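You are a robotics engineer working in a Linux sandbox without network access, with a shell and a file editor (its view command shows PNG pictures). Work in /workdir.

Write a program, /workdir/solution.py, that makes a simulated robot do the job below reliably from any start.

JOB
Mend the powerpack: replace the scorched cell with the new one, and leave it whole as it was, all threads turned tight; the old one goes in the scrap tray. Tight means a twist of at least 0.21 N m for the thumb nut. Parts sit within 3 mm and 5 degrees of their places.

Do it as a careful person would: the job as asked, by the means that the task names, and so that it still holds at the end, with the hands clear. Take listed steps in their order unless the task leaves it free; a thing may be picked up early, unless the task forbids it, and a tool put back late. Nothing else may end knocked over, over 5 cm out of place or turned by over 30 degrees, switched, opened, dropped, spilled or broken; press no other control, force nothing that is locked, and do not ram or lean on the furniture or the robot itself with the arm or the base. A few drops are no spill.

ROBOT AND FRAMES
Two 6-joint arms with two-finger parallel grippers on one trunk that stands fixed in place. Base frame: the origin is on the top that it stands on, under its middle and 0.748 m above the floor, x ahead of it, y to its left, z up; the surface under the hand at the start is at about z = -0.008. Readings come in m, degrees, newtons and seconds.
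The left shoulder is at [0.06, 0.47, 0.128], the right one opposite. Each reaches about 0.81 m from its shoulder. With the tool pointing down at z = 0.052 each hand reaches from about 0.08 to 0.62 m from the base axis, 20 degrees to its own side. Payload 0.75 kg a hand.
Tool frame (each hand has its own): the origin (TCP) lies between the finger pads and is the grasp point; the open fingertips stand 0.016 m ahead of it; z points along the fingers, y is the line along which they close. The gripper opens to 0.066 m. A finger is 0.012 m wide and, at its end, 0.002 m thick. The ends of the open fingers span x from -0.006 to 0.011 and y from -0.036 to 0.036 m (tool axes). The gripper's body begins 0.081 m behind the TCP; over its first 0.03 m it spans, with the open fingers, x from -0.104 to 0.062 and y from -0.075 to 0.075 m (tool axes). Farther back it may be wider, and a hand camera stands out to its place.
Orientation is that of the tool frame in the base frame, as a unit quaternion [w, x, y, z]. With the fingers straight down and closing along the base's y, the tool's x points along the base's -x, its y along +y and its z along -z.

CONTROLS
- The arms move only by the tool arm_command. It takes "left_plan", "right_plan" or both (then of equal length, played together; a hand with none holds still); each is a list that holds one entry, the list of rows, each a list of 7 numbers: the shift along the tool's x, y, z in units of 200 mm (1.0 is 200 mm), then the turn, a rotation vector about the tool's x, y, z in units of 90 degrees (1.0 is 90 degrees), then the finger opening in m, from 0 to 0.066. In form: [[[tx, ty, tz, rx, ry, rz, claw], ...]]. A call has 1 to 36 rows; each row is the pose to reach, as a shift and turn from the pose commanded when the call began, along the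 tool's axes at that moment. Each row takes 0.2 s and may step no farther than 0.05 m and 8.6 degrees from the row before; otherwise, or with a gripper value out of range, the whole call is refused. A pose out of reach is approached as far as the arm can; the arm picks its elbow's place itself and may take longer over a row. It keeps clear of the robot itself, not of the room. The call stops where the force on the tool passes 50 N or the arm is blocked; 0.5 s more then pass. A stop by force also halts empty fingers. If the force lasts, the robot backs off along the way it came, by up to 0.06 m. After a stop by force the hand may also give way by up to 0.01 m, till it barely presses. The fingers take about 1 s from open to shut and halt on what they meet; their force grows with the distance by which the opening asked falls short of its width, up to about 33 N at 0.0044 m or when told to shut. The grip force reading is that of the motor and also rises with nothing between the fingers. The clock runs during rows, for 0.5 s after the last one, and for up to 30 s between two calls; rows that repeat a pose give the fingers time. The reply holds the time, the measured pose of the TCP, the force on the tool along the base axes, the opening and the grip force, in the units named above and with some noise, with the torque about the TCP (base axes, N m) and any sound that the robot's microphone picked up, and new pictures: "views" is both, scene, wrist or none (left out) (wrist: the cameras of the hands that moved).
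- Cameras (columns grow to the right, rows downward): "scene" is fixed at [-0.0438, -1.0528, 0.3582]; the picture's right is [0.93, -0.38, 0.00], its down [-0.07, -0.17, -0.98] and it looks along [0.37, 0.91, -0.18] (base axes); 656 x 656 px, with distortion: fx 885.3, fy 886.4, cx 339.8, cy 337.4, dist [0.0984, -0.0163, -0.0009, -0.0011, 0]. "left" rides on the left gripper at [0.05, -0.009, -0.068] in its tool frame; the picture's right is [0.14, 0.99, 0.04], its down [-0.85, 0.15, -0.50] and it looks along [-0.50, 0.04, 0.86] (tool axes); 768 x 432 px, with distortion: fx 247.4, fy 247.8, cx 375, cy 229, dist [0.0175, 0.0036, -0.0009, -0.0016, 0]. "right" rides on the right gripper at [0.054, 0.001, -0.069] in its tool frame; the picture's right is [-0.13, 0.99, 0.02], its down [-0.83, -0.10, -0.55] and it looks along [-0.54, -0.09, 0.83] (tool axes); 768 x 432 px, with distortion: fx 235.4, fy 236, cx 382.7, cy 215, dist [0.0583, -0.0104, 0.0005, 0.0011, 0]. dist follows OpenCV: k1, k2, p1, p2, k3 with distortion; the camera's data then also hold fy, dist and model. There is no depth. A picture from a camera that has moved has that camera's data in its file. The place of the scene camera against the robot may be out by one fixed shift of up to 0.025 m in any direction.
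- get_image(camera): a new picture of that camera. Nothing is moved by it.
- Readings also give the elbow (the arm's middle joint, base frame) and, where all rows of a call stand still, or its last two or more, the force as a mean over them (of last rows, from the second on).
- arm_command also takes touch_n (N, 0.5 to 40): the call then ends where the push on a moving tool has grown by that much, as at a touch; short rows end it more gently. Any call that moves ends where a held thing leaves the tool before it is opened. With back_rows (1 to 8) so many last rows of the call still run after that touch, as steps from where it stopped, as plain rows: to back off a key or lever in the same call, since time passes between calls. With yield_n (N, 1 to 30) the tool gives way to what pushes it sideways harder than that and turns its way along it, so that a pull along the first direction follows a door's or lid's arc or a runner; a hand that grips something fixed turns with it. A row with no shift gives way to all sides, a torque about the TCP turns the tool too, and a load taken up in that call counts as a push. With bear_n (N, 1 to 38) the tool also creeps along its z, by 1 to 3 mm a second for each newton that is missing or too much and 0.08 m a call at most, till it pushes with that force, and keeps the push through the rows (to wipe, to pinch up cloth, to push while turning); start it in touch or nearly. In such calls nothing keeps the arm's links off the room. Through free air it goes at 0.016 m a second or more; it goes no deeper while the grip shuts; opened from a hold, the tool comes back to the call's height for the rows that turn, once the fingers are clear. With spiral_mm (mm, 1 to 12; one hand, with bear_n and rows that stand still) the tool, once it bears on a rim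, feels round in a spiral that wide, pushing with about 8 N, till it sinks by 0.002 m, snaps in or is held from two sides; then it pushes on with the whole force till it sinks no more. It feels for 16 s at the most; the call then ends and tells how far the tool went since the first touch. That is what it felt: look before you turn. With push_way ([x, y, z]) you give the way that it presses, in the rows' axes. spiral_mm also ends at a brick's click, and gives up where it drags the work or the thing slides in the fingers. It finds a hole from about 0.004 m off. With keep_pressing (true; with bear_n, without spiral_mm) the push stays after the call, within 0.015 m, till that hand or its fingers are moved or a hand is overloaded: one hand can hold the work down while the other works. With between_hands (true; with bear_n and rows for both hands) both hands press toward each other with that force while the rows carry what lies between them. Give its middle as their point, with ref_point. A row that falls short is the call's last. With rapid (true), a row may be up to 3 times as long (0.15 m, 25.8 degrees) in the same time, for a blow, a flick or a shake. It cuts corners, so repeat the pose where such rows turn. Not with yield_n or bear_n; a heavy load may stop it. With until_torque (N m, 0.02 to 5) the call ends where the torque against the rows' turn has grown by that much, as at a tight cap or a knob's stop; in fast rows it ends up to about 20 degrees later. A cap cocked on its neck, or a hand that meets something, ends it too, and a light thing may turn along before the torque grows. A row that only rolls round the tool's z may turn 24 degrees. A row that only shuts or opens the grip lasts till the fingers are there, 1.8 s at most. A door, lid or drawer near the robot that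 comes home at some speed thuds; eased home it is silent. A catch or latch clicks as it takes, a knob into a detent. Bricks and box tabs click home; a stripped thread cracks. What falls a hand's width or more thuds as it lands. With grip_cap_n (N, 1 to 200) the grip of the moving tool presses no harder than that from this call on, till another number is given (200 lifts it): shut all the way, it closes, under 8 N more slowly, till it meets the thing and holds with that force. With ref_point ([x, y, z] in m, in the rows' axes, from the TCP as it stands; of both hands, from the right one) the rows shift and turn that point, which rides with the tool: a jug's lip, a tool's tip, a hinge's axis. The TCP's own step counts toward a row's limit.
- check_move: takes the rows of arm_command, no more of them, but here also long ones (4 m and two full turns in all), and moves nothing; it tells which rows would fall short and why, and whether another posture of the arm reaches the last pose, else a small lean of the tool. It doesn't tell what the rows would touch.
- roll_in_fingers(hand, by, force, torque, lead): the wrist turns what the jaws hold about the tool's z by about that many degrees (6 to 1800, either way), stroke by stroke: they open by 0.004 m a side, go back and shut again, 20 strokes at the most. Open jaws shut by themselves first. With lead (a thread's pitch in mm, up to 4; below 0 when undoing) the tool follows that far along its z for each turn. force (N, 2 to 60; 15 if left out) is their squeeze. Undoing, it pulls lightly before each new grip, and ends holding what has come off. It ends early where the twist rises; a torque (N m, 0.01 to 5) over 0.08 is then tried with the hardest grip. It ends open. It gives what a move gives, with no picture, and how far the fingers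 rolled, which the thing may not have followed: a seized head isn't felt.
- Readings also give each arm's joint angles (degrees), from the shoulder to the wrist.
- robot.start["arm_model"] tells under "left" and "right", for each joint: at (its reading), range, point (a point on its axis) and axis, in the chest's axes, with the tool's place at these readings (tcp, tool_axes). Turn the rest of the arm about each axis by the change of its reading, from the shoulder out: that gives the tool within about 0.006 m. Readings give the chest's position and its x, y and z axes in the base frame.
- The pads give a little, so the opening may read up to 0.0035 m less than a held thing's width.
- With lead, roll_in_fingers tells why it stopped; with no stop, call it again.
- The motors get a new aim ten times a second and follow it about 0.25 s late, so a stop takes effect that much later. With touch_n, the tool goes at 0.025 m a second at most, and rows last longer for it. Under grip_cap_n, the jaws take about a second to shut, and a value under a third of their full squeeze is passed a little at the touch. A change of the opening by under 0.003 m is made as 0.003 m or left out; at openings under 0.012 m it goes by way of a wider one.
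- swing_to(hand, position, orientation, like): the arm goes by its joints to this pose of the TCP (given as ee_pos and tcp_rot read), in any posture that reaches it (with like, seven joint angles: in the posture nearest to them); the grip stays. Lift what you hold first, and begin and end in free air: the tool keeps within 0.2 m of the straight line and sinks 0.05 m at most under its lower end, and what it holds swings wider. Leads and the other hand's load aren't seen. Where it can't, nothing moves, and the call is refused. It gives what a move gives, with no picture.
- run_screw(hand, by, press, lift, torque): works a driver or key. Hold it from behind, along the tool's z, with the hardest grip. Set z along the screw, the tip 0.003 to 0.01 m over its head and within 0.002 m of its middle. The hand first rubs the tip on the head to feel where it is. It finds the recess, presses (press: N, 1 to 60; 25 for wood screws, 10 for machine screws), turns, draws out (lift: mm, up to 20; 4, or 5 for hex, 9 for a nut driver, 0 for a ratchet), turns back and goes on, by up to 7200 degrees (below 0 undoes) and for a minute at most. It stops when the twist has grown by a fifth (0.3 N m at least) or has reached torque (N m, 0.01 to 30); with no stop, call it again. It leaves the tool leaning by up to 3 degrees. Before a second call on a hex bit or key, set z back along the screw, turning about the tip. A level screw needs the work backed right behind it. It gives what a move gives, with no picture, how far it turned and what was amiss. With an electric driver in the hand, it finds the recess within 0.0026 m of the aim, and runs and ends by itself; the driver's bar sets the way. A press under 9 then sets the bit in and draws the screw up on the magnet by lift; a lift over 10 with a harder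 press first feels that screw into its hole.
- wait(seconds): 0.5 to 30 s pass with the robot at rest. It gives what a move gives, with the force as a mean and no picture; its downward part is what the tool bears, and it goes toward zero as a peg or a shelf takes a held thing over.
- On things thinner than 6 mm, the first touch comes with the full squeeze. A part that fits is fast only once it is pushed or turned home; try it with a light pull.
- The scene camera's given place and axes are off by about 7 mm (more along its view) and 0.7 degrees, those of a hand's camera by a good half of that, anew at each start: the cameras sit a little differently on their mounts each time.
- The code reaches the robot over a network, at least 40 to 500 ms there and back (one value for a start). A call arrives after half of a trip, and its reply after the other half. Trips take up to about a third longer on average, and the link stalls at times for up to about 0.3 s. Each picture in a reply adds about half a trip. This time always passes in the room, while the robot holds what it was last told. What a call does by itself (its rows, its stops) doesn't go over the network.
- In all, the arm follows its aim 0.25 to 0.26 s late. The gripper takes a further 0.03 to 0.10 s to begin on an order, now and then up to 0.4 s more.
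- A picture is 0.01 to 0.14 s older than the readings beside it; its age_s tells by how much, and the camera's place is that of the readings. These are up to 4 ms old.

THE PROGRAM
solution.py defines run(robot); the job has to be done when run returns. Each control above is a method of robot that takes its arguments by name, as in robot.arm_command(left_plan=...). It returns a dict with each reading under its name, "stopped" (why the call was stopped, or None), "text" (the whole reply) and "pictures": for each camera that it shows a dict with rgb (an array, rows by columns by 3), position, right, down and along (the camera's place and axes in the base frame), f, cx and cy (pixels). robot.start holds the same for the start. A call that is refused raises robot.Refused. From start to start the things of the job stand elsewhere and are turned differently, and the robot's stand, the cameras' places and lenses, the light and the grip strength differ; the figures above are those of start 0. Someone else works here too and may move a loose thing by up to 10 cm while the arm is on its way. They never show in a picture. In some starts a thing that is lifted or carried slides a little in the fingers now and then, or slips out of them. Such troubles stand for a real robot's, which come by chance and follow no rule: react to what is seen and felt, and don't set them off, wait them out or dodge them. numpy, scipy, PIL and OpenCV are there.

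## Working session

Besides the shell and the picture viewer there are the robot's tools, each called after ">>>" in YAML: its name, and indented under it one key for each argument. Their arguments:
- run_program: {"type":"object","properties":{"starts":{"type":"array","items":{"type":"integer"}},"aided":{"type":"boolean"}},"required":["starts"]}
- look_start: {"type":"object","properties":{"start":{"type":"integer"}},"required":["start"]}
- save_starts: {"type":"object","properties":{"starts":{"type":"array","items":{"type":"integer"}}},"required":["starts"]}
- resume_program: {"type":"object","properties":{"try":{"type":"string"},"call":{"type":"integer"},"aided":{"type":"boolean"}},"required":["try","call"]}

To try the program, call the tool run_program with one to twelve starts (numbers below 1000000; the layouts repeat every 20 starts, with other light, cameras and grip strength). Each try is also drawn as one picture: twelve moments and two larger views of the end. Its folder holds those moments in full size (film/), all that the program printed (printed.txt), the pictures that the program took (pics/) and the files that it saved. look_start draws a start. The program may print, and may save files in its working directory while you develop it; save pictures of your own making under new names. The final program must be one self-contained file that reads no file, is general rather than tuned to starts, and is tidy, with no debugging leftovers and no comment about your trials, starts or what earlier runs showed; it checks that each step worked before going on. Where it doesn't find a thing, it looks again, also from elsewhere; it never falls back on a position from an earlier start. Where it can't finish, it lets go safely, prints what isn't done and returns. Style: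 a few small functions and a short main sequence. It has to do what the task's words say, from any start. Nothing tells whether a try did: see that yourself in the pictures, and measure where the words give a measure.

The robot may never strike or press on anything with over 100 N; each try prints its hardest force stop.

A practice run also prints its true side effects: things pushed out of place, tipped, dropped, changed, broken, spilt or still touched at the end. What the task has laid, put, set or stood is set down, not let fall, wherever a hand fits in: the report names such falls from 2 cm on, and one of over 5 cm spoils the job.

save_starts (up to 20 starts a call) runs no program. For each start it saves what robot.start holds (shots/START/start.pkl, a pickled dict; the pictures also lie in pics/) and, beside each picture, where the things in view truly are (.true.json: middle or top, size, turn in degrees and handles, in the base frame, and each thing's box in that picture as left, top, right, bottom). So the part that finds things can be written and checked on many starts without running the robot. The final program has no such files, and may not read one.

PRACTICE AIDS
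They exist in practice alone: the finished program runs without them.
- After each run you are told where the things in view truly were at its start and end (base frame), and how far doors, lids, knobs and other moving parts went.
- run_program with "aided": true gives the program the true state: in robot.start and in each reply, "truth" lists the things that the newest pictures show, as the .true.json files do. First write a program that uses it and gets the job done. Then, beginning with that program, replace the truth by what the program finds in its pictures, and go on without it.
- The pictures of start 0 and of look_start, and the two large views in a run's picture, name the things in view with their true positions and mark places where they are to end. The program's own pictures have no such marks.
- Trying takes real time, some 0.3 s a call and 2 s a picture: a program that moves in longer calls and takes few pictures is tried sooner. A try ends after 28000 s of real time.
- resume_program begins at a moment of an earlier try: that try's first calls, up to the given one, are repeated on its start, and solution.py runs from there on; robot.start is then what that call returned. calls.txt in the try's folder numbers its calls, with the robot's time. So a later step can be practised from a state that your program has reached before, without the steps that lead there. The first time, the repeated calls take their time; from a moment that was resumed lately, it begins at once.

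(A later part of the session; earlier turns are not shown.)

View /tmp/a.png

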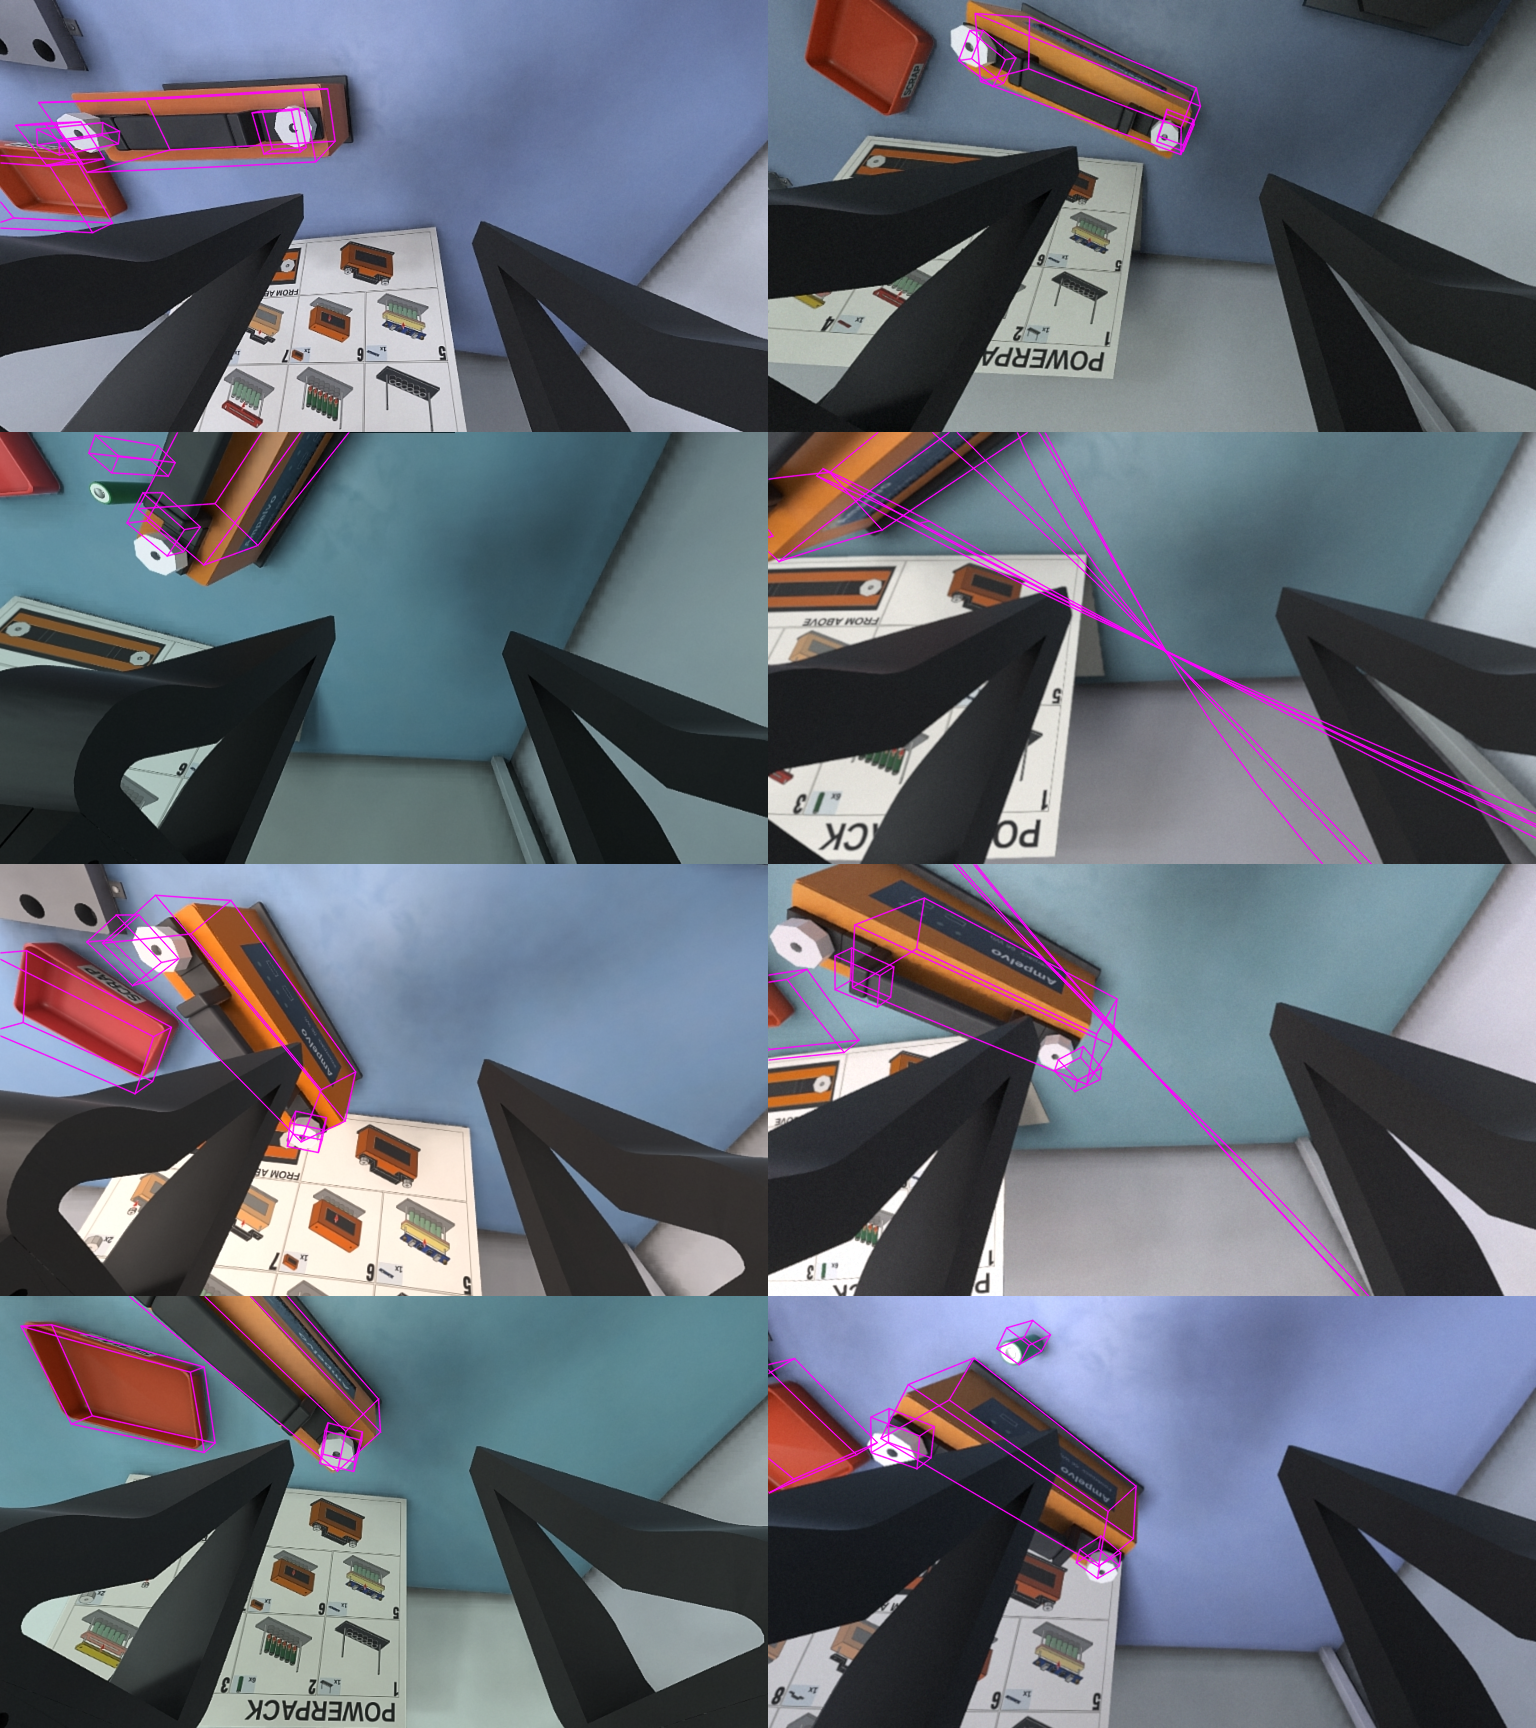

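```bash
cd /workdir && cat > dev/arm0.py <<'EOF'
import numpy as np, pickle
from scipy.spatial.transform import Rotation as Rot
np.set_printoptions(precision=4,suppress=True,linewidth=170)
inv=np.linalg.inv
def pose(p=(0,0,0),r=(0,0,0)):
    T=np.eye(4);T[:3,3]=p;T[:3,:3]=Rot.from_rotvec(r).as_matrix();return T
def twist(T): return np.r_[T[:3,3],Rot.from_matrix(T[:3,:3]).as_rotvec()]
def down(p,yaw=0,pitch=0,roll=0):
    return pose(p,(0,0,yaw))@pose(r=(0,np.pi,0))@pose(r=(0,pitch,0))@pose(r=(roll,0,0))
J=[0,1,3,4,5,6]
class Kin:
    def __init__(s,start,side):
        m=start['arm_model'][side];up=np.array([0,0,0.128])
        s.at=np.radians(m['at'])[J];s.lim=np.radians(m['range'])[J]
        s.pt=np.array(m['point'])[J]+up;s.ax=np.array(m['axis'])[J];s.ax/=np.linalg.norm(s.ax,axis=1)[:,None]
        s.M=np.eye(4);s.M[:3,3]=m['tcp']+up;s.M[:3,:3]=Rot.from_matrix(np.array(m['tool_axes']).T).as_matrix()
    def fk(s,q,jac=False):
        R=np.eye(3);t=np.zeros(3);A=[];P=[]
        Rs=Rot.from_rotvec(s.ax*(q-s.at)[:,None]).as_matrix()
        for i in range(6):
            A.append(R@s.ax[i]);P.append(R@s.pt[i]+t)
            t=t+R@(s.pt[i]-Rs[i]@s.pt[i]);R=R@Rs[i]
        T=np.eye(4);T[:3,:3]=R;T[:3,3]=t;T=T@s.M
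        if not jac:return T
        A=np.array(A);s.P=np.array(P);s.A=A
        return T,np.r_[np.cross(A,T[:3,3]-P).T,A.T]
    def ik(s,G,q):
        q=q.copy()
        for _ in range(40):
            T,Jm=s.fk(q,True)
            e=np.r_[G[:3,3]-T[:3,3],Rot.from_matrix(G[:3,:3]@T[:3,:3].T).as_rotvec()]
            if np.abs(e).max()<1e-6:
                return q if (q>s.lim[:,0]+.03).all() and (q<s.lim[:,1]-.03).all() else None
            d=np.linalg.solve(Jm.T@Jm+1e-6*np.eye(6),Jm.T@e);q+=d*min(1,.5/np.abs(d).max())
        return None
def read(r,side):
    T=np.eye(4);T[:3,3]=r[side+'_ee_pos'];T[:3,:3]=Rot.from_quat(r[side+'_tcp_rot'],scalar_first=True).as_matrix();return T
class Arm(Kin):
    def __init__(s,robot,side,start=None):
        super().__init__(start or robot.start,side)
        s.robot=robot;s.side=side;s.r=robot.start;s.cmd=read(s.r,side);s.claw=s.r[side+'_finger_gap']
    @property
    def q(s): return np.radians(s.r[s.side+'_joint angles'])[J]
    def send(s,Ts,**k):
        for i in range(0,len(Ts),36):
            part=Ts[i:i+36];rows=[]
            for T in part:
                w=twist(inv(s.cmd)@T);rows.append([*map(float,w[:3]/.2),*map(float,w[3:]/(np.pi/2)),float(s.claw)])
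            kk=dict(k)
            if i+36<len(Ts):kk.pop('views',None)
            s.r=s.robot.arm_command(**{s.side+'_plan':[rows]},**kk);s.cmd=part[-1]
            if s.r['stopped']:
                print('STOP',s.r['stopped']);s.cmd=read(s.r,s.side);break
        return s.r
    def path(s,G,step=.025,A=None):
        A=s.cmd if A is None else A
        w=twist(inv(A)@G);n=int(max(np.linalg.norm(w[:3])/step,np.linalg.norm(w[3:])/np.radians(8)))+1
        return [A@pose(w[:3]*k/n,w[3:]*k/n) for k in range(1,n+1)]
    def move(s,G,step=.025,hold=2,**k):
        return s.send(s.path(G,step)+[G]*hold,**k)
EOF
cat > solution.py <<'EOF'
import sys; sys.path.insert(0,'/workdir/dev')
from arm0 import *
def run(robot):
    rng=np.random.default_rng(1)
    tr={t['name']:t for t in robot.start['truth']}
    c=np.array(tr['powerpack base']['centre'])
    A={h:Arm(robot,h) for h in('left','right')}
    log=[('start',robot.start)]
    A['right'].move(down((.3,-.47,.32)))
    for h,sg in(('left',1),('right',-1)):
        a=A[h];n=0
        b=np.arctan2(c[1]-sg*.47,c[0]-.06)
        while n<24:
            yaw=b+rng.uniform(-1.3,1.3)
            G=down((0,0,0),yaw,rng.uniform(-.3,.45),rng.uniform(-.3,.3))
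            v=np.array([.05,0,-.07])+rng.uniform(.24,.34)*np.array([-.22,rng.uniform(-.3,.3),.97])
            G[:3,3]=c-G[:3,:3]@v
            if G[2,3]<.2 or G[0,3]>.37 or G[0,3]<.15 or a.ik(G,a.q) is None:continue
            r=a.move(G,views='wrist');n+=1
            log.append((h,r,G));print(h,twist(inv(G)@read(r,h)))
        a.move(down((.3,sg*.47,.32)))
    pickle.dump(log,open('log.pkl','wb'))
EOF
```

```text
(no output)
```

>>> run_program:
  starts: [0,1,7]
  aided: true

```text
start 0: the program ran to its end; ended at 134 s after 51 calls; force stops 0; side effects: none; picture: runs/003_start0/film.png
truly, at the start (base frame, m): powerpack base middle [0.36, 0.121, 0.056], turned -78.0 degrees; cell middle [0.404, -0.053, 0.024], turned 66.0 degrees; pack hood middle [0.36, 0.121, 0.051], turned -78.0 degrees; carrying handle middle [0.36, 0.121, 0.118], turned -78.0 degrees; thumb nut middle [0.341, 0.207, 0.117], turned -78.0 degrees; thumb nut middle [0.379, 0.035, 0.117], turned -78.0 degrees; pack scrap top [0.503, -0.176, -0.005], turned -84.0 degrees; mug middle [0.134, -0.137, 0.039], turned 141.0 degrees; scrap tray middle [0.503, -0.176, 0.006], turned -84.0 degrees; leaflet middle [0.62, 0.21, 0.118], turned -72.0 degrees
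truly, at the end (base frame, m): powerpack base middle [0.36, 0.121, 0.056], turned -78.0 degrees; cell middle [0.404, -0.053, 0.024], turned 66.0 degrees; pack hood middle [0.36, 0.121, 0.051], turned -78.0 degrees; carrying handle middle [0.36, 0.121, 0.118], turned -78.0 degrees; thumb nut middle [0.341, 0.207, 0.117], turned -78.0 degrees; thumb nut middle [0.379, 0.035, 0.117], turned -78.0 degrees; pack scrap top [0.503, -0.176, -0.005], turned -84.0 degrees

left [ 0.0006 -0.0008 -0.0008 -0.0073 -0.0007 -0.006 ]
left [-0.0001  0.0018  0.007   0.0046  0.0199 -0.0063]
left [ 0.0031 -0.0016 -0.0009 -0.0078 -0.0035  0.003 ]
left [ 0.001   0.0002 -0.0048 -0.0023 -0.0102  0.0041]
left [ 0.002  -0.0006 -0.0024 -0.0005  0.0004 -0.011 ]
left [-0.0006 -0.0029  0.0089 -0.0168  0.0195  0.0112]
left [-0.0022  0.0018  0.0095  0.0007  0.0173 -0.0003]
left [ 0.0021  0.     -0.0004 -0.0015 -0.0018  0.0071]
left [-0.0005  0.0005  0.0045  0.0036  0.0166 -0.0048]
left [-0.0005 -0.0026 -0.0015 -0.0016  0.0028 -0.0023]
left [-0.      0.0002  0.0092  0.0081  0.0218  0.0108]
left [ 0.0012 -0.0014 -0.0007 -0.0015  0.0033 -0.0064]
left [-0.0024 -0.0004  0.0071 -0.0104  0.0119  0.0062]
left [ 0.0011  0.0019 -0.0014  0.0031 -0.0021  0.0015]
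left [ 0.0004  0.0004 -0.0076  0.0081 -0.0071 -0.0097]
left [ 0.001  -0.0011 -0.0013 -0.0089  0.0005 -0.0015]
left [-0.0028 -0.0011  0.0096 -0.0135  0.0196  0.0053]
left [-0.002  -0.0013  0.0074  0.0047  0.0226 -0.0022]
left [ 0.0012  0.0018 -0.0009 -0.0057 -0.0055  0.0028]
left [-0.001  -0.004   0.0092 -0.0175  0.017   0.0074]
left [ 0.0013 -0.001  -0.0014 -0.0055 -0.0045  0.0056]
right [-0.0028  0.0005 -0.0063  0.0026 -0.0157 -0.0021]
right [ 0.0028 -0.0005  0.0154  0.0236  0.014  -0.0044]
right [-0.0013  0.0017 -0.0043  0.0093  0.0008  0.001 ]
right [ 0.0007 -0.0015 -0.0051  0.0069 -0.01   -0.003 ]
right [ 0.003  -0.0008  0.0142  0.0217  0.0182 -0.0099]
right [ 0.0012 -0.0022  0.0127  0.0265  0.0088 -0.0082]
right [ 0.0012  0.0011 -0.0041 -0.0066 -0.0079  0.    ]
right [-0.0003 -0.0003 -0.0043  0.0005 -0.0076  0.0061]
right [-0.0002 -0.0014 -0.0013  0.0083  0.0003  0.0066]
right [ 0.0029  0.0007  0.014   0.0172  0.022  -0.0051]
right [ 0.0013 -0.0012  0.0129  0.0123  0.0208  0.004 ]
right [-0.0028  0.0009 -0.0076 -0.0089 -0.0075 -0.0029]
right [-0.0019  0.0006  0.0138  0.0118  0.0086  0.0033]
right [ 0.003  -0.0009  0.0132  0.0223  0.0116 -0.0048]
right [ 0.0015 -0.0001  0.0023  0.0015  0.0063  0.0023]
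right [-0.0007  0.0012 -0.0044  0.0092  0.0046 -0.0008]
right [-0.0035 -0.0004 -0.0068  0.0207 -0.0036 -0.0154]
right [-0.0014 -0.0005 -0.0041 -0.0025 -0.0051 -0.0049]
right [ 0.0006  0.0007  0.0154 -0.0185  0.0142 -0.0021]
right [ 0.0006  0.0013  0.0045  0.0019  0.0073 -0.0073]
right [-0.0003  0.001  -0.0081  0.0123 -0.0101 -0.0051]
right [ 0.0017  0.0001  0.0041  0.0092  0.0063 -0.0082]
right [ 0.0031  0.0007  0.0125 -0.0034  0.0276  0.003 ]
right [ 0.0011  0.0004 -0.0059 -0.0036 -0.0048 -0.0073]

start 1: the program ran to its end; ended at 141 s after 51 calls; force stops 0; side effects: none; picture: runs/003_start1/film.png
truly, at the start (base frame, m): powerpack base middle [0.177, 0.019, 0.059], turned -90.0 degrees; cell middle [0.354, -0.132, 0.026], turned -136.0 degrees; pack hood middle [0.177, 0.019, 0.053], turned -90.0 degrees; carrying handle middle [0.177, 0.019, 0.122], turned -90.0 degrees; thumb nut middle [0.176, 0.11, 0.123], turned -88.0 degrees; thumb nut middle [0.177, -0.072, 0.122], turned 115.0 degrees; pack scrap top [0.336, 0.028, -0.004], turned -36.0 degrees; scrap tray middle [0.336, 0.028, 0.006], turned -36.0 degrees; leaflet middle [0.562, 0.119, 0.135], turned -80.0 degrees; mug middle [0.096, -0.243, 0.04], turned 159.0 degrees
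truly, at the end (base frame, m): powerpack base middle [0.177, 0.019, 0.059], turned -90.0 degrees; cell middle [0.354, -0.132, 0.026], turned -136.0 degrees; pack hood middle [0.177, 0.019, 0.053], turned -90.0 degrees; carrying handle middle [0.177, 0.019, 0.122], turned -90.0 degrees; thumb nut middle [0.176, 0.11, 0.123], turned -88.0 degrees; thumb nut middle [0.177, -0.072, 0.122], turned 115.0 degrees; pack scrap top [0.336, 0.028, -0.004], turned -36.0 degrees; scrap tray middle [0.336, 0.028, 0.006], turned -36.0 degrees; mug middle [0.096, -0.243, 0.04], turned 159.0 degrees; leaflet middle [0.562, 0.119, 0.135], turned -80.0 degrees
0.0003  0.0102 -0.0037  0.0211 -0.0002]
left [ 0.003  -0.0017 -0.0012 -0.0081 -0.0046  0.0053]
left [-0.0019  0.0027  0.0113  0.0171  0.0216 -0.0029]
left [0.001  0.0003 0.0081 0.0047 0.0254 0.0096]
left [ 0.0029 -0.0005 -0.0017 -0.0062 -0.01    0.0047]
left [-0.0029  0.002   0.0134  0.0211  0.0221 -0.0003]
left [-0.0012 -0.001   0.0067 -0.0155  0.0132  0.0077]
left [ 0.      0.0015 -0.0006 -0.0016 -0.0066  0.0017]
left [ 0.0006 -0.0013 -0.0005 -0.0155  0.0069 -0.0027]
left [-0.0035 -0.0004  0.0101 -0.0178  0.0163  0.0028]
left [ 0.0008  0.0003  0.0076 -0.0061  0.0198  0.0032]
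left [ 0.0029  0.0005 -0.0016 -0.0062 -0.0013 -0.0031]
left [-0.0007 -0.003   0.0076 -0.0182  0.0023  0.0063]
left [-0.004   0.001   0.0057 -0.0091  0.0082 -0.0052]
left [-0.0022  0.0002  0.0117  0.0161  0.0194 -0.0024]
left [-0.0003 -0.0022  0.006  -0.0122  0.0169  0.0061]
left [ 0.0007 -0.0012 -0.001  -0.0093  0.0053 -0.0054]
left [-0.0003  0.0004  0.0061  0.0029  0.0259  0.0038]
left [-0.      0.0012  0.0032  0.0078  0.0153 -0.008 ]
STOP stopped in row 6 (left hand): the arm was blocked (upper arm on something outside); the commanded pose is now the measured one
right [-0.0045 -0.0046 -0.0045  0.001   0.0069  0.0058]
right [-0.0009 -0.0022 -0.0032 -0.0069  0.0052  0.0103]
right [ 0.0023 -0.0053  0.0113 -0.0239  0.0066  0.0123]
right [ 0.0004 -0.0064 -0.0083  0.0044 -0.0184  0.0029]
right [ 0.0039 -0.0056  0.0072 -0.0195  0.0003  0.0156]
right [-0.0023 -0.0028 -0.003  -0.007   0.0056 -0.0023]
right [-0.0016 -0.0017 -0.009  -0.0137 -0.0029 -0.0027]
right [ 0.0039 -0.0042 -0.0034 -0.0058 -0.0087  0.0145]
right [ 0.0036 -0.0094  0.0103 -0.0266  0.0086  0.007 ]
right [-0.0019 -0.0052 -0.0022 -0.008  -0.0015  0.0031]
right [-0.006  -0.0004  0.009   0.0172  0.023   0.0072]
right [-0.0062  0.0005  0.005   0.0076  0.0136  0.002 ]
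right [ 0.0029 -0.0014 -0.0028 -0.0066 -0.0061  0.0089]
right [-0.0058 -0.0012  0.0081 -0.003   0.0173  0.0065]
right [ 0.0024 -0.0003 -0.0027 -0.0007 -0.0099  0.012 ]
right [-0.0035 -0.0057  0.0078 -0.0163  0.019   0.0058]
right [-0.003  -0.0047 -0.0025 -0.0061  0.0051  0.0085]
right [-0.004  -0.0013 -0.0048 -0.0032  0.0076  0.001 ]
right [-0.007  -0.0046  0.0073 -0.0056  0.0298  0.0147]
right [ 0.0011 -0.0064  0.0082 -0.0148  0.0155  0.013 ]
right [ 0.003  -0.0031 -0.0032 -0.005  -0.0062  0.0066]
right [-0.0076 -0.004   0.0095  0.011   0.0242  0.0167]
right [-0.0064 -0.0029  0.0099  0.0058  0.0257  0.0138]
right [-0.0025 -0.0008 -0.0046 -0.0012  0.0099 -0.0017]

start 7: the program crashed; ended at 0 s after 1 calls; force stops 0; side effects: none; picture: runs/003_start7/film.png
truly, at the start (base frame, m): powerpack base middle [0.162, 0.022, 0.061], turned -114.0 degrees; cell middle [0.318, 0.108, 0.029], turned -150.0 degrees; pack hood middle [0.162, 0.022, 0.056], turned -114.0 degrees; carrying handle middle [0.162, 0.022, 0.122], turned -114.0 degrees; thumb nut middle [0.198, 0.101, 0.123], turned -108.0 degrees; thumb nut middle [0.126, -0.058, 0.122], turned 68.0 degrees; pack scrap top [0.324, -0.158, 0.001], turned -97.0 degrees; scrap tray middle [0.324, -0.158, 0.011], turned -97.0 degrees; leaflet middle [0.501, 0.13, 0.122], turned -101.0 degrees; mug middle [-0.049, -0.189, 0.044], turned -112.0 degrees
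truly, at the end (base frame, m): powerpack base middle [0.162, 0.022, 0.061], turned -114.0 degrees; cell middle [0.318, 0.108, 0.029], turned -150.0 degrees; pack hood middle [0.162, 0.022, 0.056], turned -114.0 degrees; carrying handle middle [0.162, 0.022, 0.122], turned -114.0 degrees; thumb nut middle [0.198, 0.101, 0.123], turned -108.0 degrees; thumb nut middle [0.126, -0.058, 0.122], turned 68.0 degrees; pack scrap top [0.324, -0.158, 0.001], turned -97.0 degrees; scrap tray middle [0.324, -0.158, 0.011], turned -97.0 degrees; leaflet middle [0.501, 0.13, 0.122], turned -101.0 degrees; mug middle [-0.049, -0.189, 0.044], turned -112.0 degrees
Traceback (most recent call last):
  File "solution.py", line 9, in run
    A['right'].move(down((.3,-.47,.32)))
    ~~~~~~~~~~~~~~~^^^^^^^^^^^^^^^^^^^^^
  File "/workdir/dev/arm0.py", line 60, in move
    return s.send(s.path(G,step)+[G]*hold,**k)
           ~~~~~~^^^^^^^^^^^^^^^^^^^^^^^^^^^^^
  File "/workdir/dev/arm0.py", line 51, in send
    s.r=s.robot.arm_command(**{s.side+'_plan':[rows]},**kk);s.cmd=part[-1]
        ~~~~~~~~~~~~~~~~~~~^^^^^^^^^^^^^^^^^^^^^^^^^^^^^^^^
Refused: 0.0661 is not a number from 0 to 0.066
```

```bash
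cd /workdir; ls runs; cat runs/003*/printed.txt | head -30
```

```text
002_start0
003_start0
003_start1
003_start7
left [ 0.0044  0.0013 -0.002  -0.0021  0.0041 -0.0096]
left [ 0.0019  0.0019  0.013  -0.0044  0.0303  0.0018]
left [-0.001  -0.0026 -0.0011  0.0038 -0.0061 -0.0012]
left [ 0.0006 -0.0008 -0.0008 -0.0073 -0.0007 -0.006 ]
left [-0.0001  0.0018  0.007   0.0046  0.0199 -0.0063]
left [ 0.0031 -0.0016 -0.0009 -0.0078 -0.0035  0.003 ]
left [ 0.001   0.0002 -0.0048 -0.0023 -0.0102  0.0041]
left [ 0.002  -0.0006 -0.0024 -0.0005  0.0004 -0.011 ]
left [-0.0006 -0.0029  0.0089 -0.0168  0.0195  0.0112]
left [-0.0022  0.0018  0.0095  0.0007  0.0173 -0.0003]
left [ 0.0021  0.     -0.0004 -0.0015 -0.0018  0.0071]
left [-0.0005  0.0005  0.0045  0.0036  0.0166 -0.0048]
left [-0.0005 -0.0026 -0.0015 -0.0016  0.0028 -0.0023]
left [-0.      0.0002  0.0092  0.0081  0.0218  0.0108]
left [ 0.0012 -0.0014 -0.0007 -0.0015  0.0033 -0.0064]
left [-0.0024 -0.0004  0.0071 -0.0104  0.0119  0.0062]
left [ 0.0011  0.0019 -0.0014  0.0031 -0.0021  0.0015]
left [ 0.0004  0.0004 -0.0076  0.0081 -0.0071 -0.0097]
left [ 0.001  -0.0011 -0.0013 -0.0089  0.0005 -0.0015]
left [-0.0028 -0.0011  0.0096 -0.0135  0.0196  0.0053]
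left [-0.002  -0.0013  0.0074  0.0047  0.0226 -0.0022]
left [ 0.0012  0.0018 -0.0009 -0.0057 -0.0055  0.0028]
left [-0.001  -0.004   0.0092 -0.0175  0.017   0.0074]
left [ 0.0013 -0.001  -0.0014 -0.0055 -0.0045  0.0056]
right [-0.0028  0.0005 -0.0063  0.0026 -0.0157 -0.0021]
right [ 0.0028 -0.0005  0.0154  0.0236  0.014  -0.0044]
right [-0.0013  0.0017 -0.0043  0.0093  0.0008  0.001 ]
right [ 0.0007 -0.0015 -0.0051  0.0069 -0.01   -0.003 ]
right [ 0.003  -0.0008  0.0142  0.0217  0.0182 -0.0099]
right [ 0.0012 -0.0022  0.0127  0.0265  0.0088 -0.0082]
```

```bash
cd /workdir && python3 -c "
import cv2,numpy as np
g=lambda f:(255*(cv2.imread(f)/255.)**.55).astype('uint8')
a=[g(f'runs/002_start0/pics/00{k}_left.png') for k in (1,2,3)]+[g('runs/003_start0/pics/004_left.png')]
cv2.imwrite('/tmp/a.png',np.vstack([np.hstack(a[:2]),np.hstack(a[2:]),cv2.resize(a[0][170:314,200:584],None,fx=4,fy=4,interpolation=cv2.INTER_CUBIC)]))
"
```

```text
(no output)
```

View /tmp/a.png

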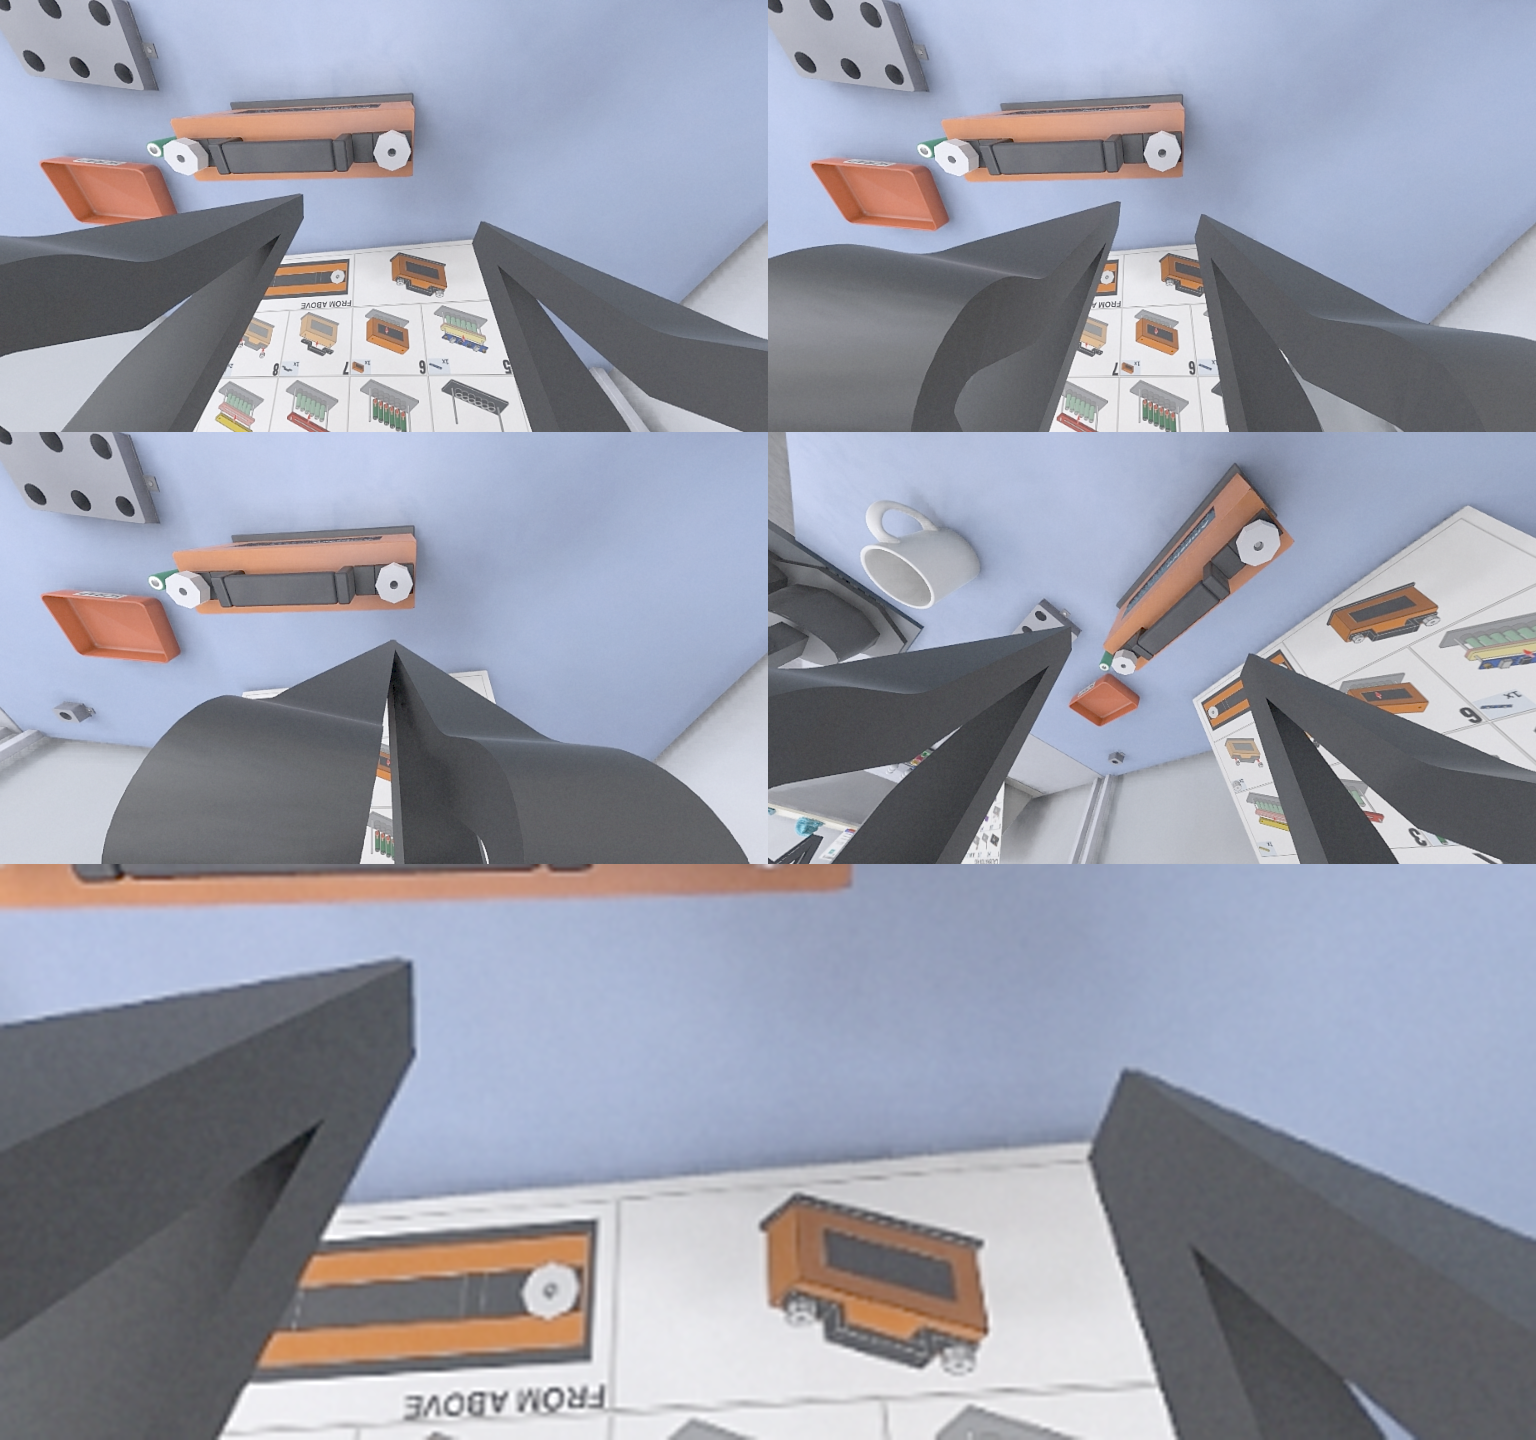

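```bash
cd /workdir && cat > dev/vis0.py <<'EOF'
import numpy as np, cv2
from scipy.spatial.transform import Rotation as Rot
from scipy.spatial import ConvexHull
from arm0 import pose,twist,inv
def apply(T,P): return np.asarray(P)@T[:3,:3].T+T[:3,3]
def unit(v): return v/np.maximum(np.linalg.norm(v,axis=-1,keepdims=True),1e-12)
def ring(r,x=0,y=0,n=24,phase=0.):
    a=(np.arange(n)+phase)*2*np.pi/n
    return np.c_[x+r*np.cos(a),y+r*np.sin(a)]
def rect(l,w,x=0,y=0): return np.array([(1,1),(-1,1),(-1,-1),(1,-1)])*(l/2,w/2)+(x,y)
def prism(o,z0,z1):
    n=len(o);lo=np.c_[o,np.full(n,z0)]/1000;hi=np.c_[o,np.full(n,z1)]/1000
    up=np.tile((0,0,1.),(n,1));side=unit(np.cross(np.roll(lo,-1,0)-lo,up))
    planes=np.r_[np.c_[side,(side*lo).sum(1)],[(0,0,1,z1/1000),(0,0,-1,-z0/1000)]]
    one=np.ones(n)
    E=np.r_[np.c_[hi,np.roll(hi,-1,0),up,side,one],np.c_[lo,np.roll(lo,-1,0),-up,side,one],np.c_[lo,hi,side,np.roll(side,1,0),one*(n<=8)]]
    return planes,E
def mark(o,z):
    P=np.c_[o,np.full(len(o),z)]/1000;up=np.tile((0,0,1.),(len(o),1))
    return None,np.c_[P,np.roll(P,-1,0),up,up,np.ones(len(o))]
class Body:
    def __init__(s,pieces,T,size=1.):
        s.solids=[p for p,e in pieces if p is not None];s.edges=np.vstack([e for p,e in pieces if e is not None]);s.T=T;s.size=size
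    def hides(s,eye,P):
        Ti=inv(s.T);e=apply(Ti,eye)/s.size;D=apply(Ti,P)/s.size-e;out=np.zeros(len(P),bool)
        for pl in s.solids:
            num=pl[:,3]-.0003-pl[:,:3]@e;den=D@pl[:,:3].T+1e-15;t=num/den
            out|=np.where(den<0,t,0).max(1)<np.where(den>0,t,1).min(1)
        return out
    def samples(s,eye,step):
        e=apply(inv(s.T),eye)/s.size;E=s.edges;v=unit(e-(E[:,:3]+E[:,3:6])/2)
        f1=(v*E[:,6:9]).sum(1)>0;f2=(v*E[:,9:12]).sum(1)>0
        idx=np.flatnonzero(np.where(E[:,12]>0,f1|f2,f1^f2));E=E[idx]
        L=np.linalg.norm(unit(E[:,:3]-e)-unit(E[:,3:6]-e),axis=1);c=np.r_[0,np.cumsum(L)]
        u=np.arange(step/2,c[-1],step);k=np.searchsorted(c,u)-1
        d=(E[:,3:6]-E[:,:3])[k];fr=((u-c[k])/L[k])
        s.k=idx[k];s.fr=fr
        return E[k,:3]+d*fr[:,None],unit(d)
class View:
    def __init__(s,p,T):
        s.p=p;s.T=T;s.rgb=p['rgb'];s.img=cv2.GaussianBlur(np.log(p['rgb'].astype(np.float32)+30),(0,0),.7)
    def project(s,X):
        p=s.p;c=(X-s.T[:3,3])@s.T[:3,:3];z=np.maximum(c[...,2],1e-3);x=c[...,0]/z;y=c[...,1]/z
        k1,k2,p1,p2,k3=p['dist'];r=np.minimum(x*x+y*y,3.5);g=1+k1*r+k2*r*r
        return np.stack([p['f']*(x*g+2*p1*x*y+p2*(r+2*x*x))+p['cx'],p['fy']*(y*g+p1*(r+2*y*y)+2*p2*x*y)+p['cy']],-1)
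    def inside(s,uv,m=4):
        h,w=s.rgb.shape[:2];return (uv[...,0]>m)&(uv[...,0]<w-1-m)&(uv[...,1]>m)&(uv[...,1]<h-1-m)
    def visible(s,b,others,px=4):
        eye=s.T[:3,3];P,D=b.samples(eye,px/s.p['f']);X=apply(b.T,P*b.size)
        ok=s.inside(s.project(X))
        for o in [b]+list(others): ok[ok]=~o.hides(eye,X[ok])
        b.k=b.k[ok];b.fr=b.fr[ok]
        return P[ok],D[ok]
    def search(s,X,D,reach):
        uv=s.project(X);t=unit(s.project(X+1e-4*D)-uv);n=t[:,::-1]*(1,-1)
        u=np.arange(-reach-2,reach+3.)
        prof=0
        for k in(-1.5,0,1.5):
            g=(uv[:,None]+k*t[:,None]+u[:,None]*n[:,None]).astype(np.float32)
            prof=prof+cv2.remap(s.img,g[...,0],g[...,1],cv2.INTER_LINEAR,borderMode=cv2.BORDER_REPLICATE)/3
        g=np.linalg.norm(prof[:,2:]-prof[:,:-2],axis=2)
        a,b,c=g[:,:-2],g[:,1:-1],g[:,2:]
        peak=(b>a)&(b>=c)
        off=u[2:-2]+np.where(peak,.5*(a-c)/np.minimum(a-2*b+c,-1e-6),0)
        return n,(uv*n).sum(1)[:,None]+off,peak*np.clip((b-.04)/.25,0,1)
def fit(v,b,others=(),sigma=(.02,.02,.02,.1,.1,.1,1e-6),reaches=(12,6,3)):
    T0=b.T.copy();s0=b.size;Pinf=np.diag(1/np.square(sigma))
    for reach in reaches:
        P,D=v.visible(b,others)
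        if len(P)<8:return 0,None
        n,at,st=v.search(apply(b.T,P*b.size),D@b.T[:3,:3].T,reach)
        for sg in reach*np.array([.6,.5,.4,.3,.25]):
            Q=P*b.size;X=apply(b.T,Q);u=(v.project(X)*n).sum(1)
            G=np.stack([((v.project(X+1e-5*a)*n).sum(1)-u)/1e-5 for a in b.T[:3,:3].T],1)
            Jm=np.c_[G,np.cross(Q,G),(Q*G).sum(1)]
            r=at-u[:,None];w=st*np.exp(-.5*(r/sg)**2);k=w.argmax(1);i=np.arange(len(k));r=r[i,k];w=w[i,k]
            H=Jm.T@(Jm*w[:,None])/(2*sg)**2
            x=np.r_[twist(inv(T0)@b.T),np.log(b.size/s0)]
            d=np.linalg.solve(H+Pinf,Jm.T@(w*r)/(2*sg)**2-Pinf@x)
            b.T=b.T@pose(d[:3],d[3:6]);b.size*=np.exp(d[6])
    b.last=(P,D,n,u+r,w,r,G)
    return w.mean(),H
def draw(v,bodies,others=(),k=2,im=None,col=(255,0,255),gamma=.7):
    if im is None: im=cv2.resize((255*(v.rgb/255.)**gamma).astype('uint8'),None,fx=k,fy=k,interpolation=cv2.INTER_CUBIC)
    for b in bodies:
        P,D=v.visible(b,[o for o in list(bodies)+list(others) if o is not b],3)
        for u in v.project(apply(b.T,P*b.size)):
            cv2.circle(im,tuple(np.int32(np.round(((u+.5)*k-.5)*16))),10,col,-1,cv2.LINE_AA,4)
    return im
def camT(p):
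    T=np.eye(4);T[:3,:3]=Rot.from_matrix(np.array([p['right'],p['down'],p['along']],float).T).as_matrix();T[:3,3]=p['position'];return T
def hull(P):
    e=np.unique(ConvexHull(np.array(P)/1000).equations.round(7),axis=0);return e*(1,1,1,-1),None
FING=np.array([3.,0,16, -6,0,16, -6,3,-50, 4,2,16, 19,22,-22])
def fingers(gap,T,F=FING):
    pcs=[];F=np.reshape(F,(-1,3))
    for sg in(1,-1):
        m=lambda P:(np.array(P,float)+(0,gap*500,0))*(1,sg,1)
        pcs.append(hull(m([(5,-1,18),(-8,-1,18),(6,4,18),(-8,4,18),(-8,1,-80),(-8,45,-80),(21,22,-21),(21,0,-21),(21,45,-80),(21,1,-80)])))
        pcs.append(hull(m([(21,10,-21),(21,24,-21),(33,40,-38),(33,12,-38),(35,48,-80),(35,5,-80),(-8,48,-80),(-8,10,-21)])))
    b=Body(pcs+[(None,np.zeros((0,13)))],T);return b
def fingerlines(gap,T,F=FING):
    F=np.reshape(F,(-1,3));E=[]
    for sg in(1,-1):
        Q=(F+(0,gap*500,0))*(1,sg,1)/1000
        for a,b in((0,1),(1,2),(3,4)):E.append(np.r_[Q[a],Q[b],1,0,0,1,0,0,1])
    return Body([(None,np.array(E))],T)
PACK=[prism(rect(220,72),0,10),prism(rect(212,56),10,109),prism(rect(208,24),109,117),prism(rect(110,24),131,143),prism(rect(12,24,49),117,143),prism(rect(12,24,-49),117,143)]
def nut(x,ph=0): return [prism(ring(15.3,x,n=8,phase=ph),117,134),mark(ring(3.3,x),134)]
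EOF
cat > dev/a2.py <<'EOF'
from vis0 import *
import common as C, pickle,sys
from arm0 import *
from scipy.optimize import least_squares
def boxpose(p,truth):
    T0=camT(p);obs=[]
    for t in truth:
        bx=t.get('box') or t.get('boxes')
        print(t);
log=pickle.load(open('../runs/003_start0/log.pkl','rb'))
h,r,G=log[1]
print(r['truth'][:3],r['pictures'].keys(),r['pictures'][h].keys())
EOF
cd dev; python3 a2.py
```

```text
[{'name': 'powerpack base', 'centre': [0.36, 0.121, 0.056], 'size': [0.22, 0.072, 0.13], 'yaw': -78.0, 'tilt': 0, 'foot_top_z': [-0.008, 0.121]}, {'name': 'cell', 'centre': [0.404, -0.053, 0.024], 'size': [0.018, 0.018, 0.065], 'yaw': 66.0, 'tilt': 0, 'foot_top_z': [-0.008, 0.057]}, {'name': 'pack hood', 'centre': [0.36, 0.121, 0.051], 'size': [0.212, 0.056, 0.099], 'yaw': -78.0, 'tilt': 0, 'foot_top_z': [0.002, 0.101]}] dict_keys(['left']) dict_keys(['position', 'right', 'down', 'along', 'f', 'cx', 'cy', 'fy', 'dist', 'model', 'age_s', 'rgb'])
```

```bash
cd /workdir/dev && cat > a2.py <<'EOF'
from vis0 import *
import pickle,sys,time
from arm0 import *
run=sys.argv[1]
log=pickle.load(open(f'../runs/{run}/log.pkl','rb'))
st=log[0][1]
tb=[t for t in st['truth'] if t['name']=='powerpack base'][0]
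S=tb['size'][0]/.22
W=pose((*tb['centre'][:2],tb['foot_top_z'][0]),(0,0,np.radians(tb['yaw'])))
pcs=list(PACK)
for t in st['truth']:
    if t['name']=='thumb nut':
        x=apply(inv(W),t['centre'])[0];pcs+=nut(88*np.sign(x),(t['yaw']-tb['yaw'])/45)
ims=[];out=[]
err={}
for h,r,G in log[1:]:
    p=r['pictures'][h];v=View(p,camT(p));F=fingers(.066,read(r,h))
    best=(0,)
    t0=time.time()
    cands=[pose(r=np.radians((a,b,0))) for a in(-6,-3,0,3,6) for b in(-6,-3,0,3,6)] if h not in err else [err[h]@pose(r=np.radians((a,b,0))) for a in(-2,0,2) for b in(-2,0,2)]
    for E in cands:
        b=Body(pcs,v.T@inv(v.T@E)@W,S)
        sc,H=fit(v,b,[F],reaches=(14,8,5,3))
        if sc>best[0]:best=(sc,b,H)
    sc,b,H=best
    E=inv(v.T)@W@inv(b.T)@v.T;err[h]=E
    X=inv(read(r,h))@v.T
    w=twist(X@E@inv(X))
    print(h,round(sc,2),(w[:3]*1000).round(1),np.degrees(w[3:]).round(1),round(time.time()-t0,1))
    out.append((h,r,b.T,sc,H))
    if len(out) in(1,2,9,30):
        im=draw(v,[b],[F]);c=v.project(b.T[:3,3]+(0,0,.07))*2;x=int(np.clip(c[0]-384,0,768));ims.append(im[:600,x:x+768])
pickle.dump((st,W,S,pcs,out),open(f'/tmp/{run}.pkl','wb'))
cv2.imwrite('/tmp/a.png',np.vstack([np.hstack(ims[k:k+2]) for k in range(0,4,2)])[:,:,::-1])
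EOF
python3 a2.py 003_start0 | awk 'NR%3==0'
```

```text
left 0.55 [ 2.9 -3.1 -2.9] [ 2.7  1.  -1. ] 0.2
left 0.62 [-8.5 -6.1 -1.8] [ 0.2 -2.9 -0.6] 0.2
left 0.48 [-0.5 -5.5 -2.7] [ 3.1 -1.4 -1.1] 0.2
left 0.64 [-8.6 -5.7 -3.3] [ 0.1 -2.9 -1.2] 0.2
left 0.66 [-9.2 -3.2 -2.3] [-0.8 -3.  -1. ] 0.2
left 0.52 [ 0.8 -5.5 -2.7] [ 3.2 -0.3 -0.7] 0.2
left 0.63 [-5.4 -5.2 -3.2] [ 1.6 -2.6 -1.1] 0.2
left 0.46 [ 0.2 -5.4 -1.8] [ 2.8 -1.  -0.6] 0.2
right 0.47 [ 8.   8.8 -7.2] [ 1.1 -4.4  1.5] 0.2
right 0.46 [ 3.7  7.7 -3.3] [-2.4  1.   2.1] 0.2
right 0.51 [-3.9  7.4 -4. ] [-2.1 -1.5  1.8] 0.2
right 0.45 [ 2.3  9.  -4.7] [-2.5  0.6  1.7] 0.2
right 0.35 [10.3 11.1 -2.3] [ 1.7 -5.   1.5] 0.2
right 0.47 [ 0.7  8.3 -3.7] [-2.7  0.1  1.9] 0.2
right 0.52 [-3.9  6.7 -4.2] [-1.5 -2.4  1.4] 0.2
right 0.35 [-10.3  13.8   8.5] [0.1 3.6 2.4] 0.2
```

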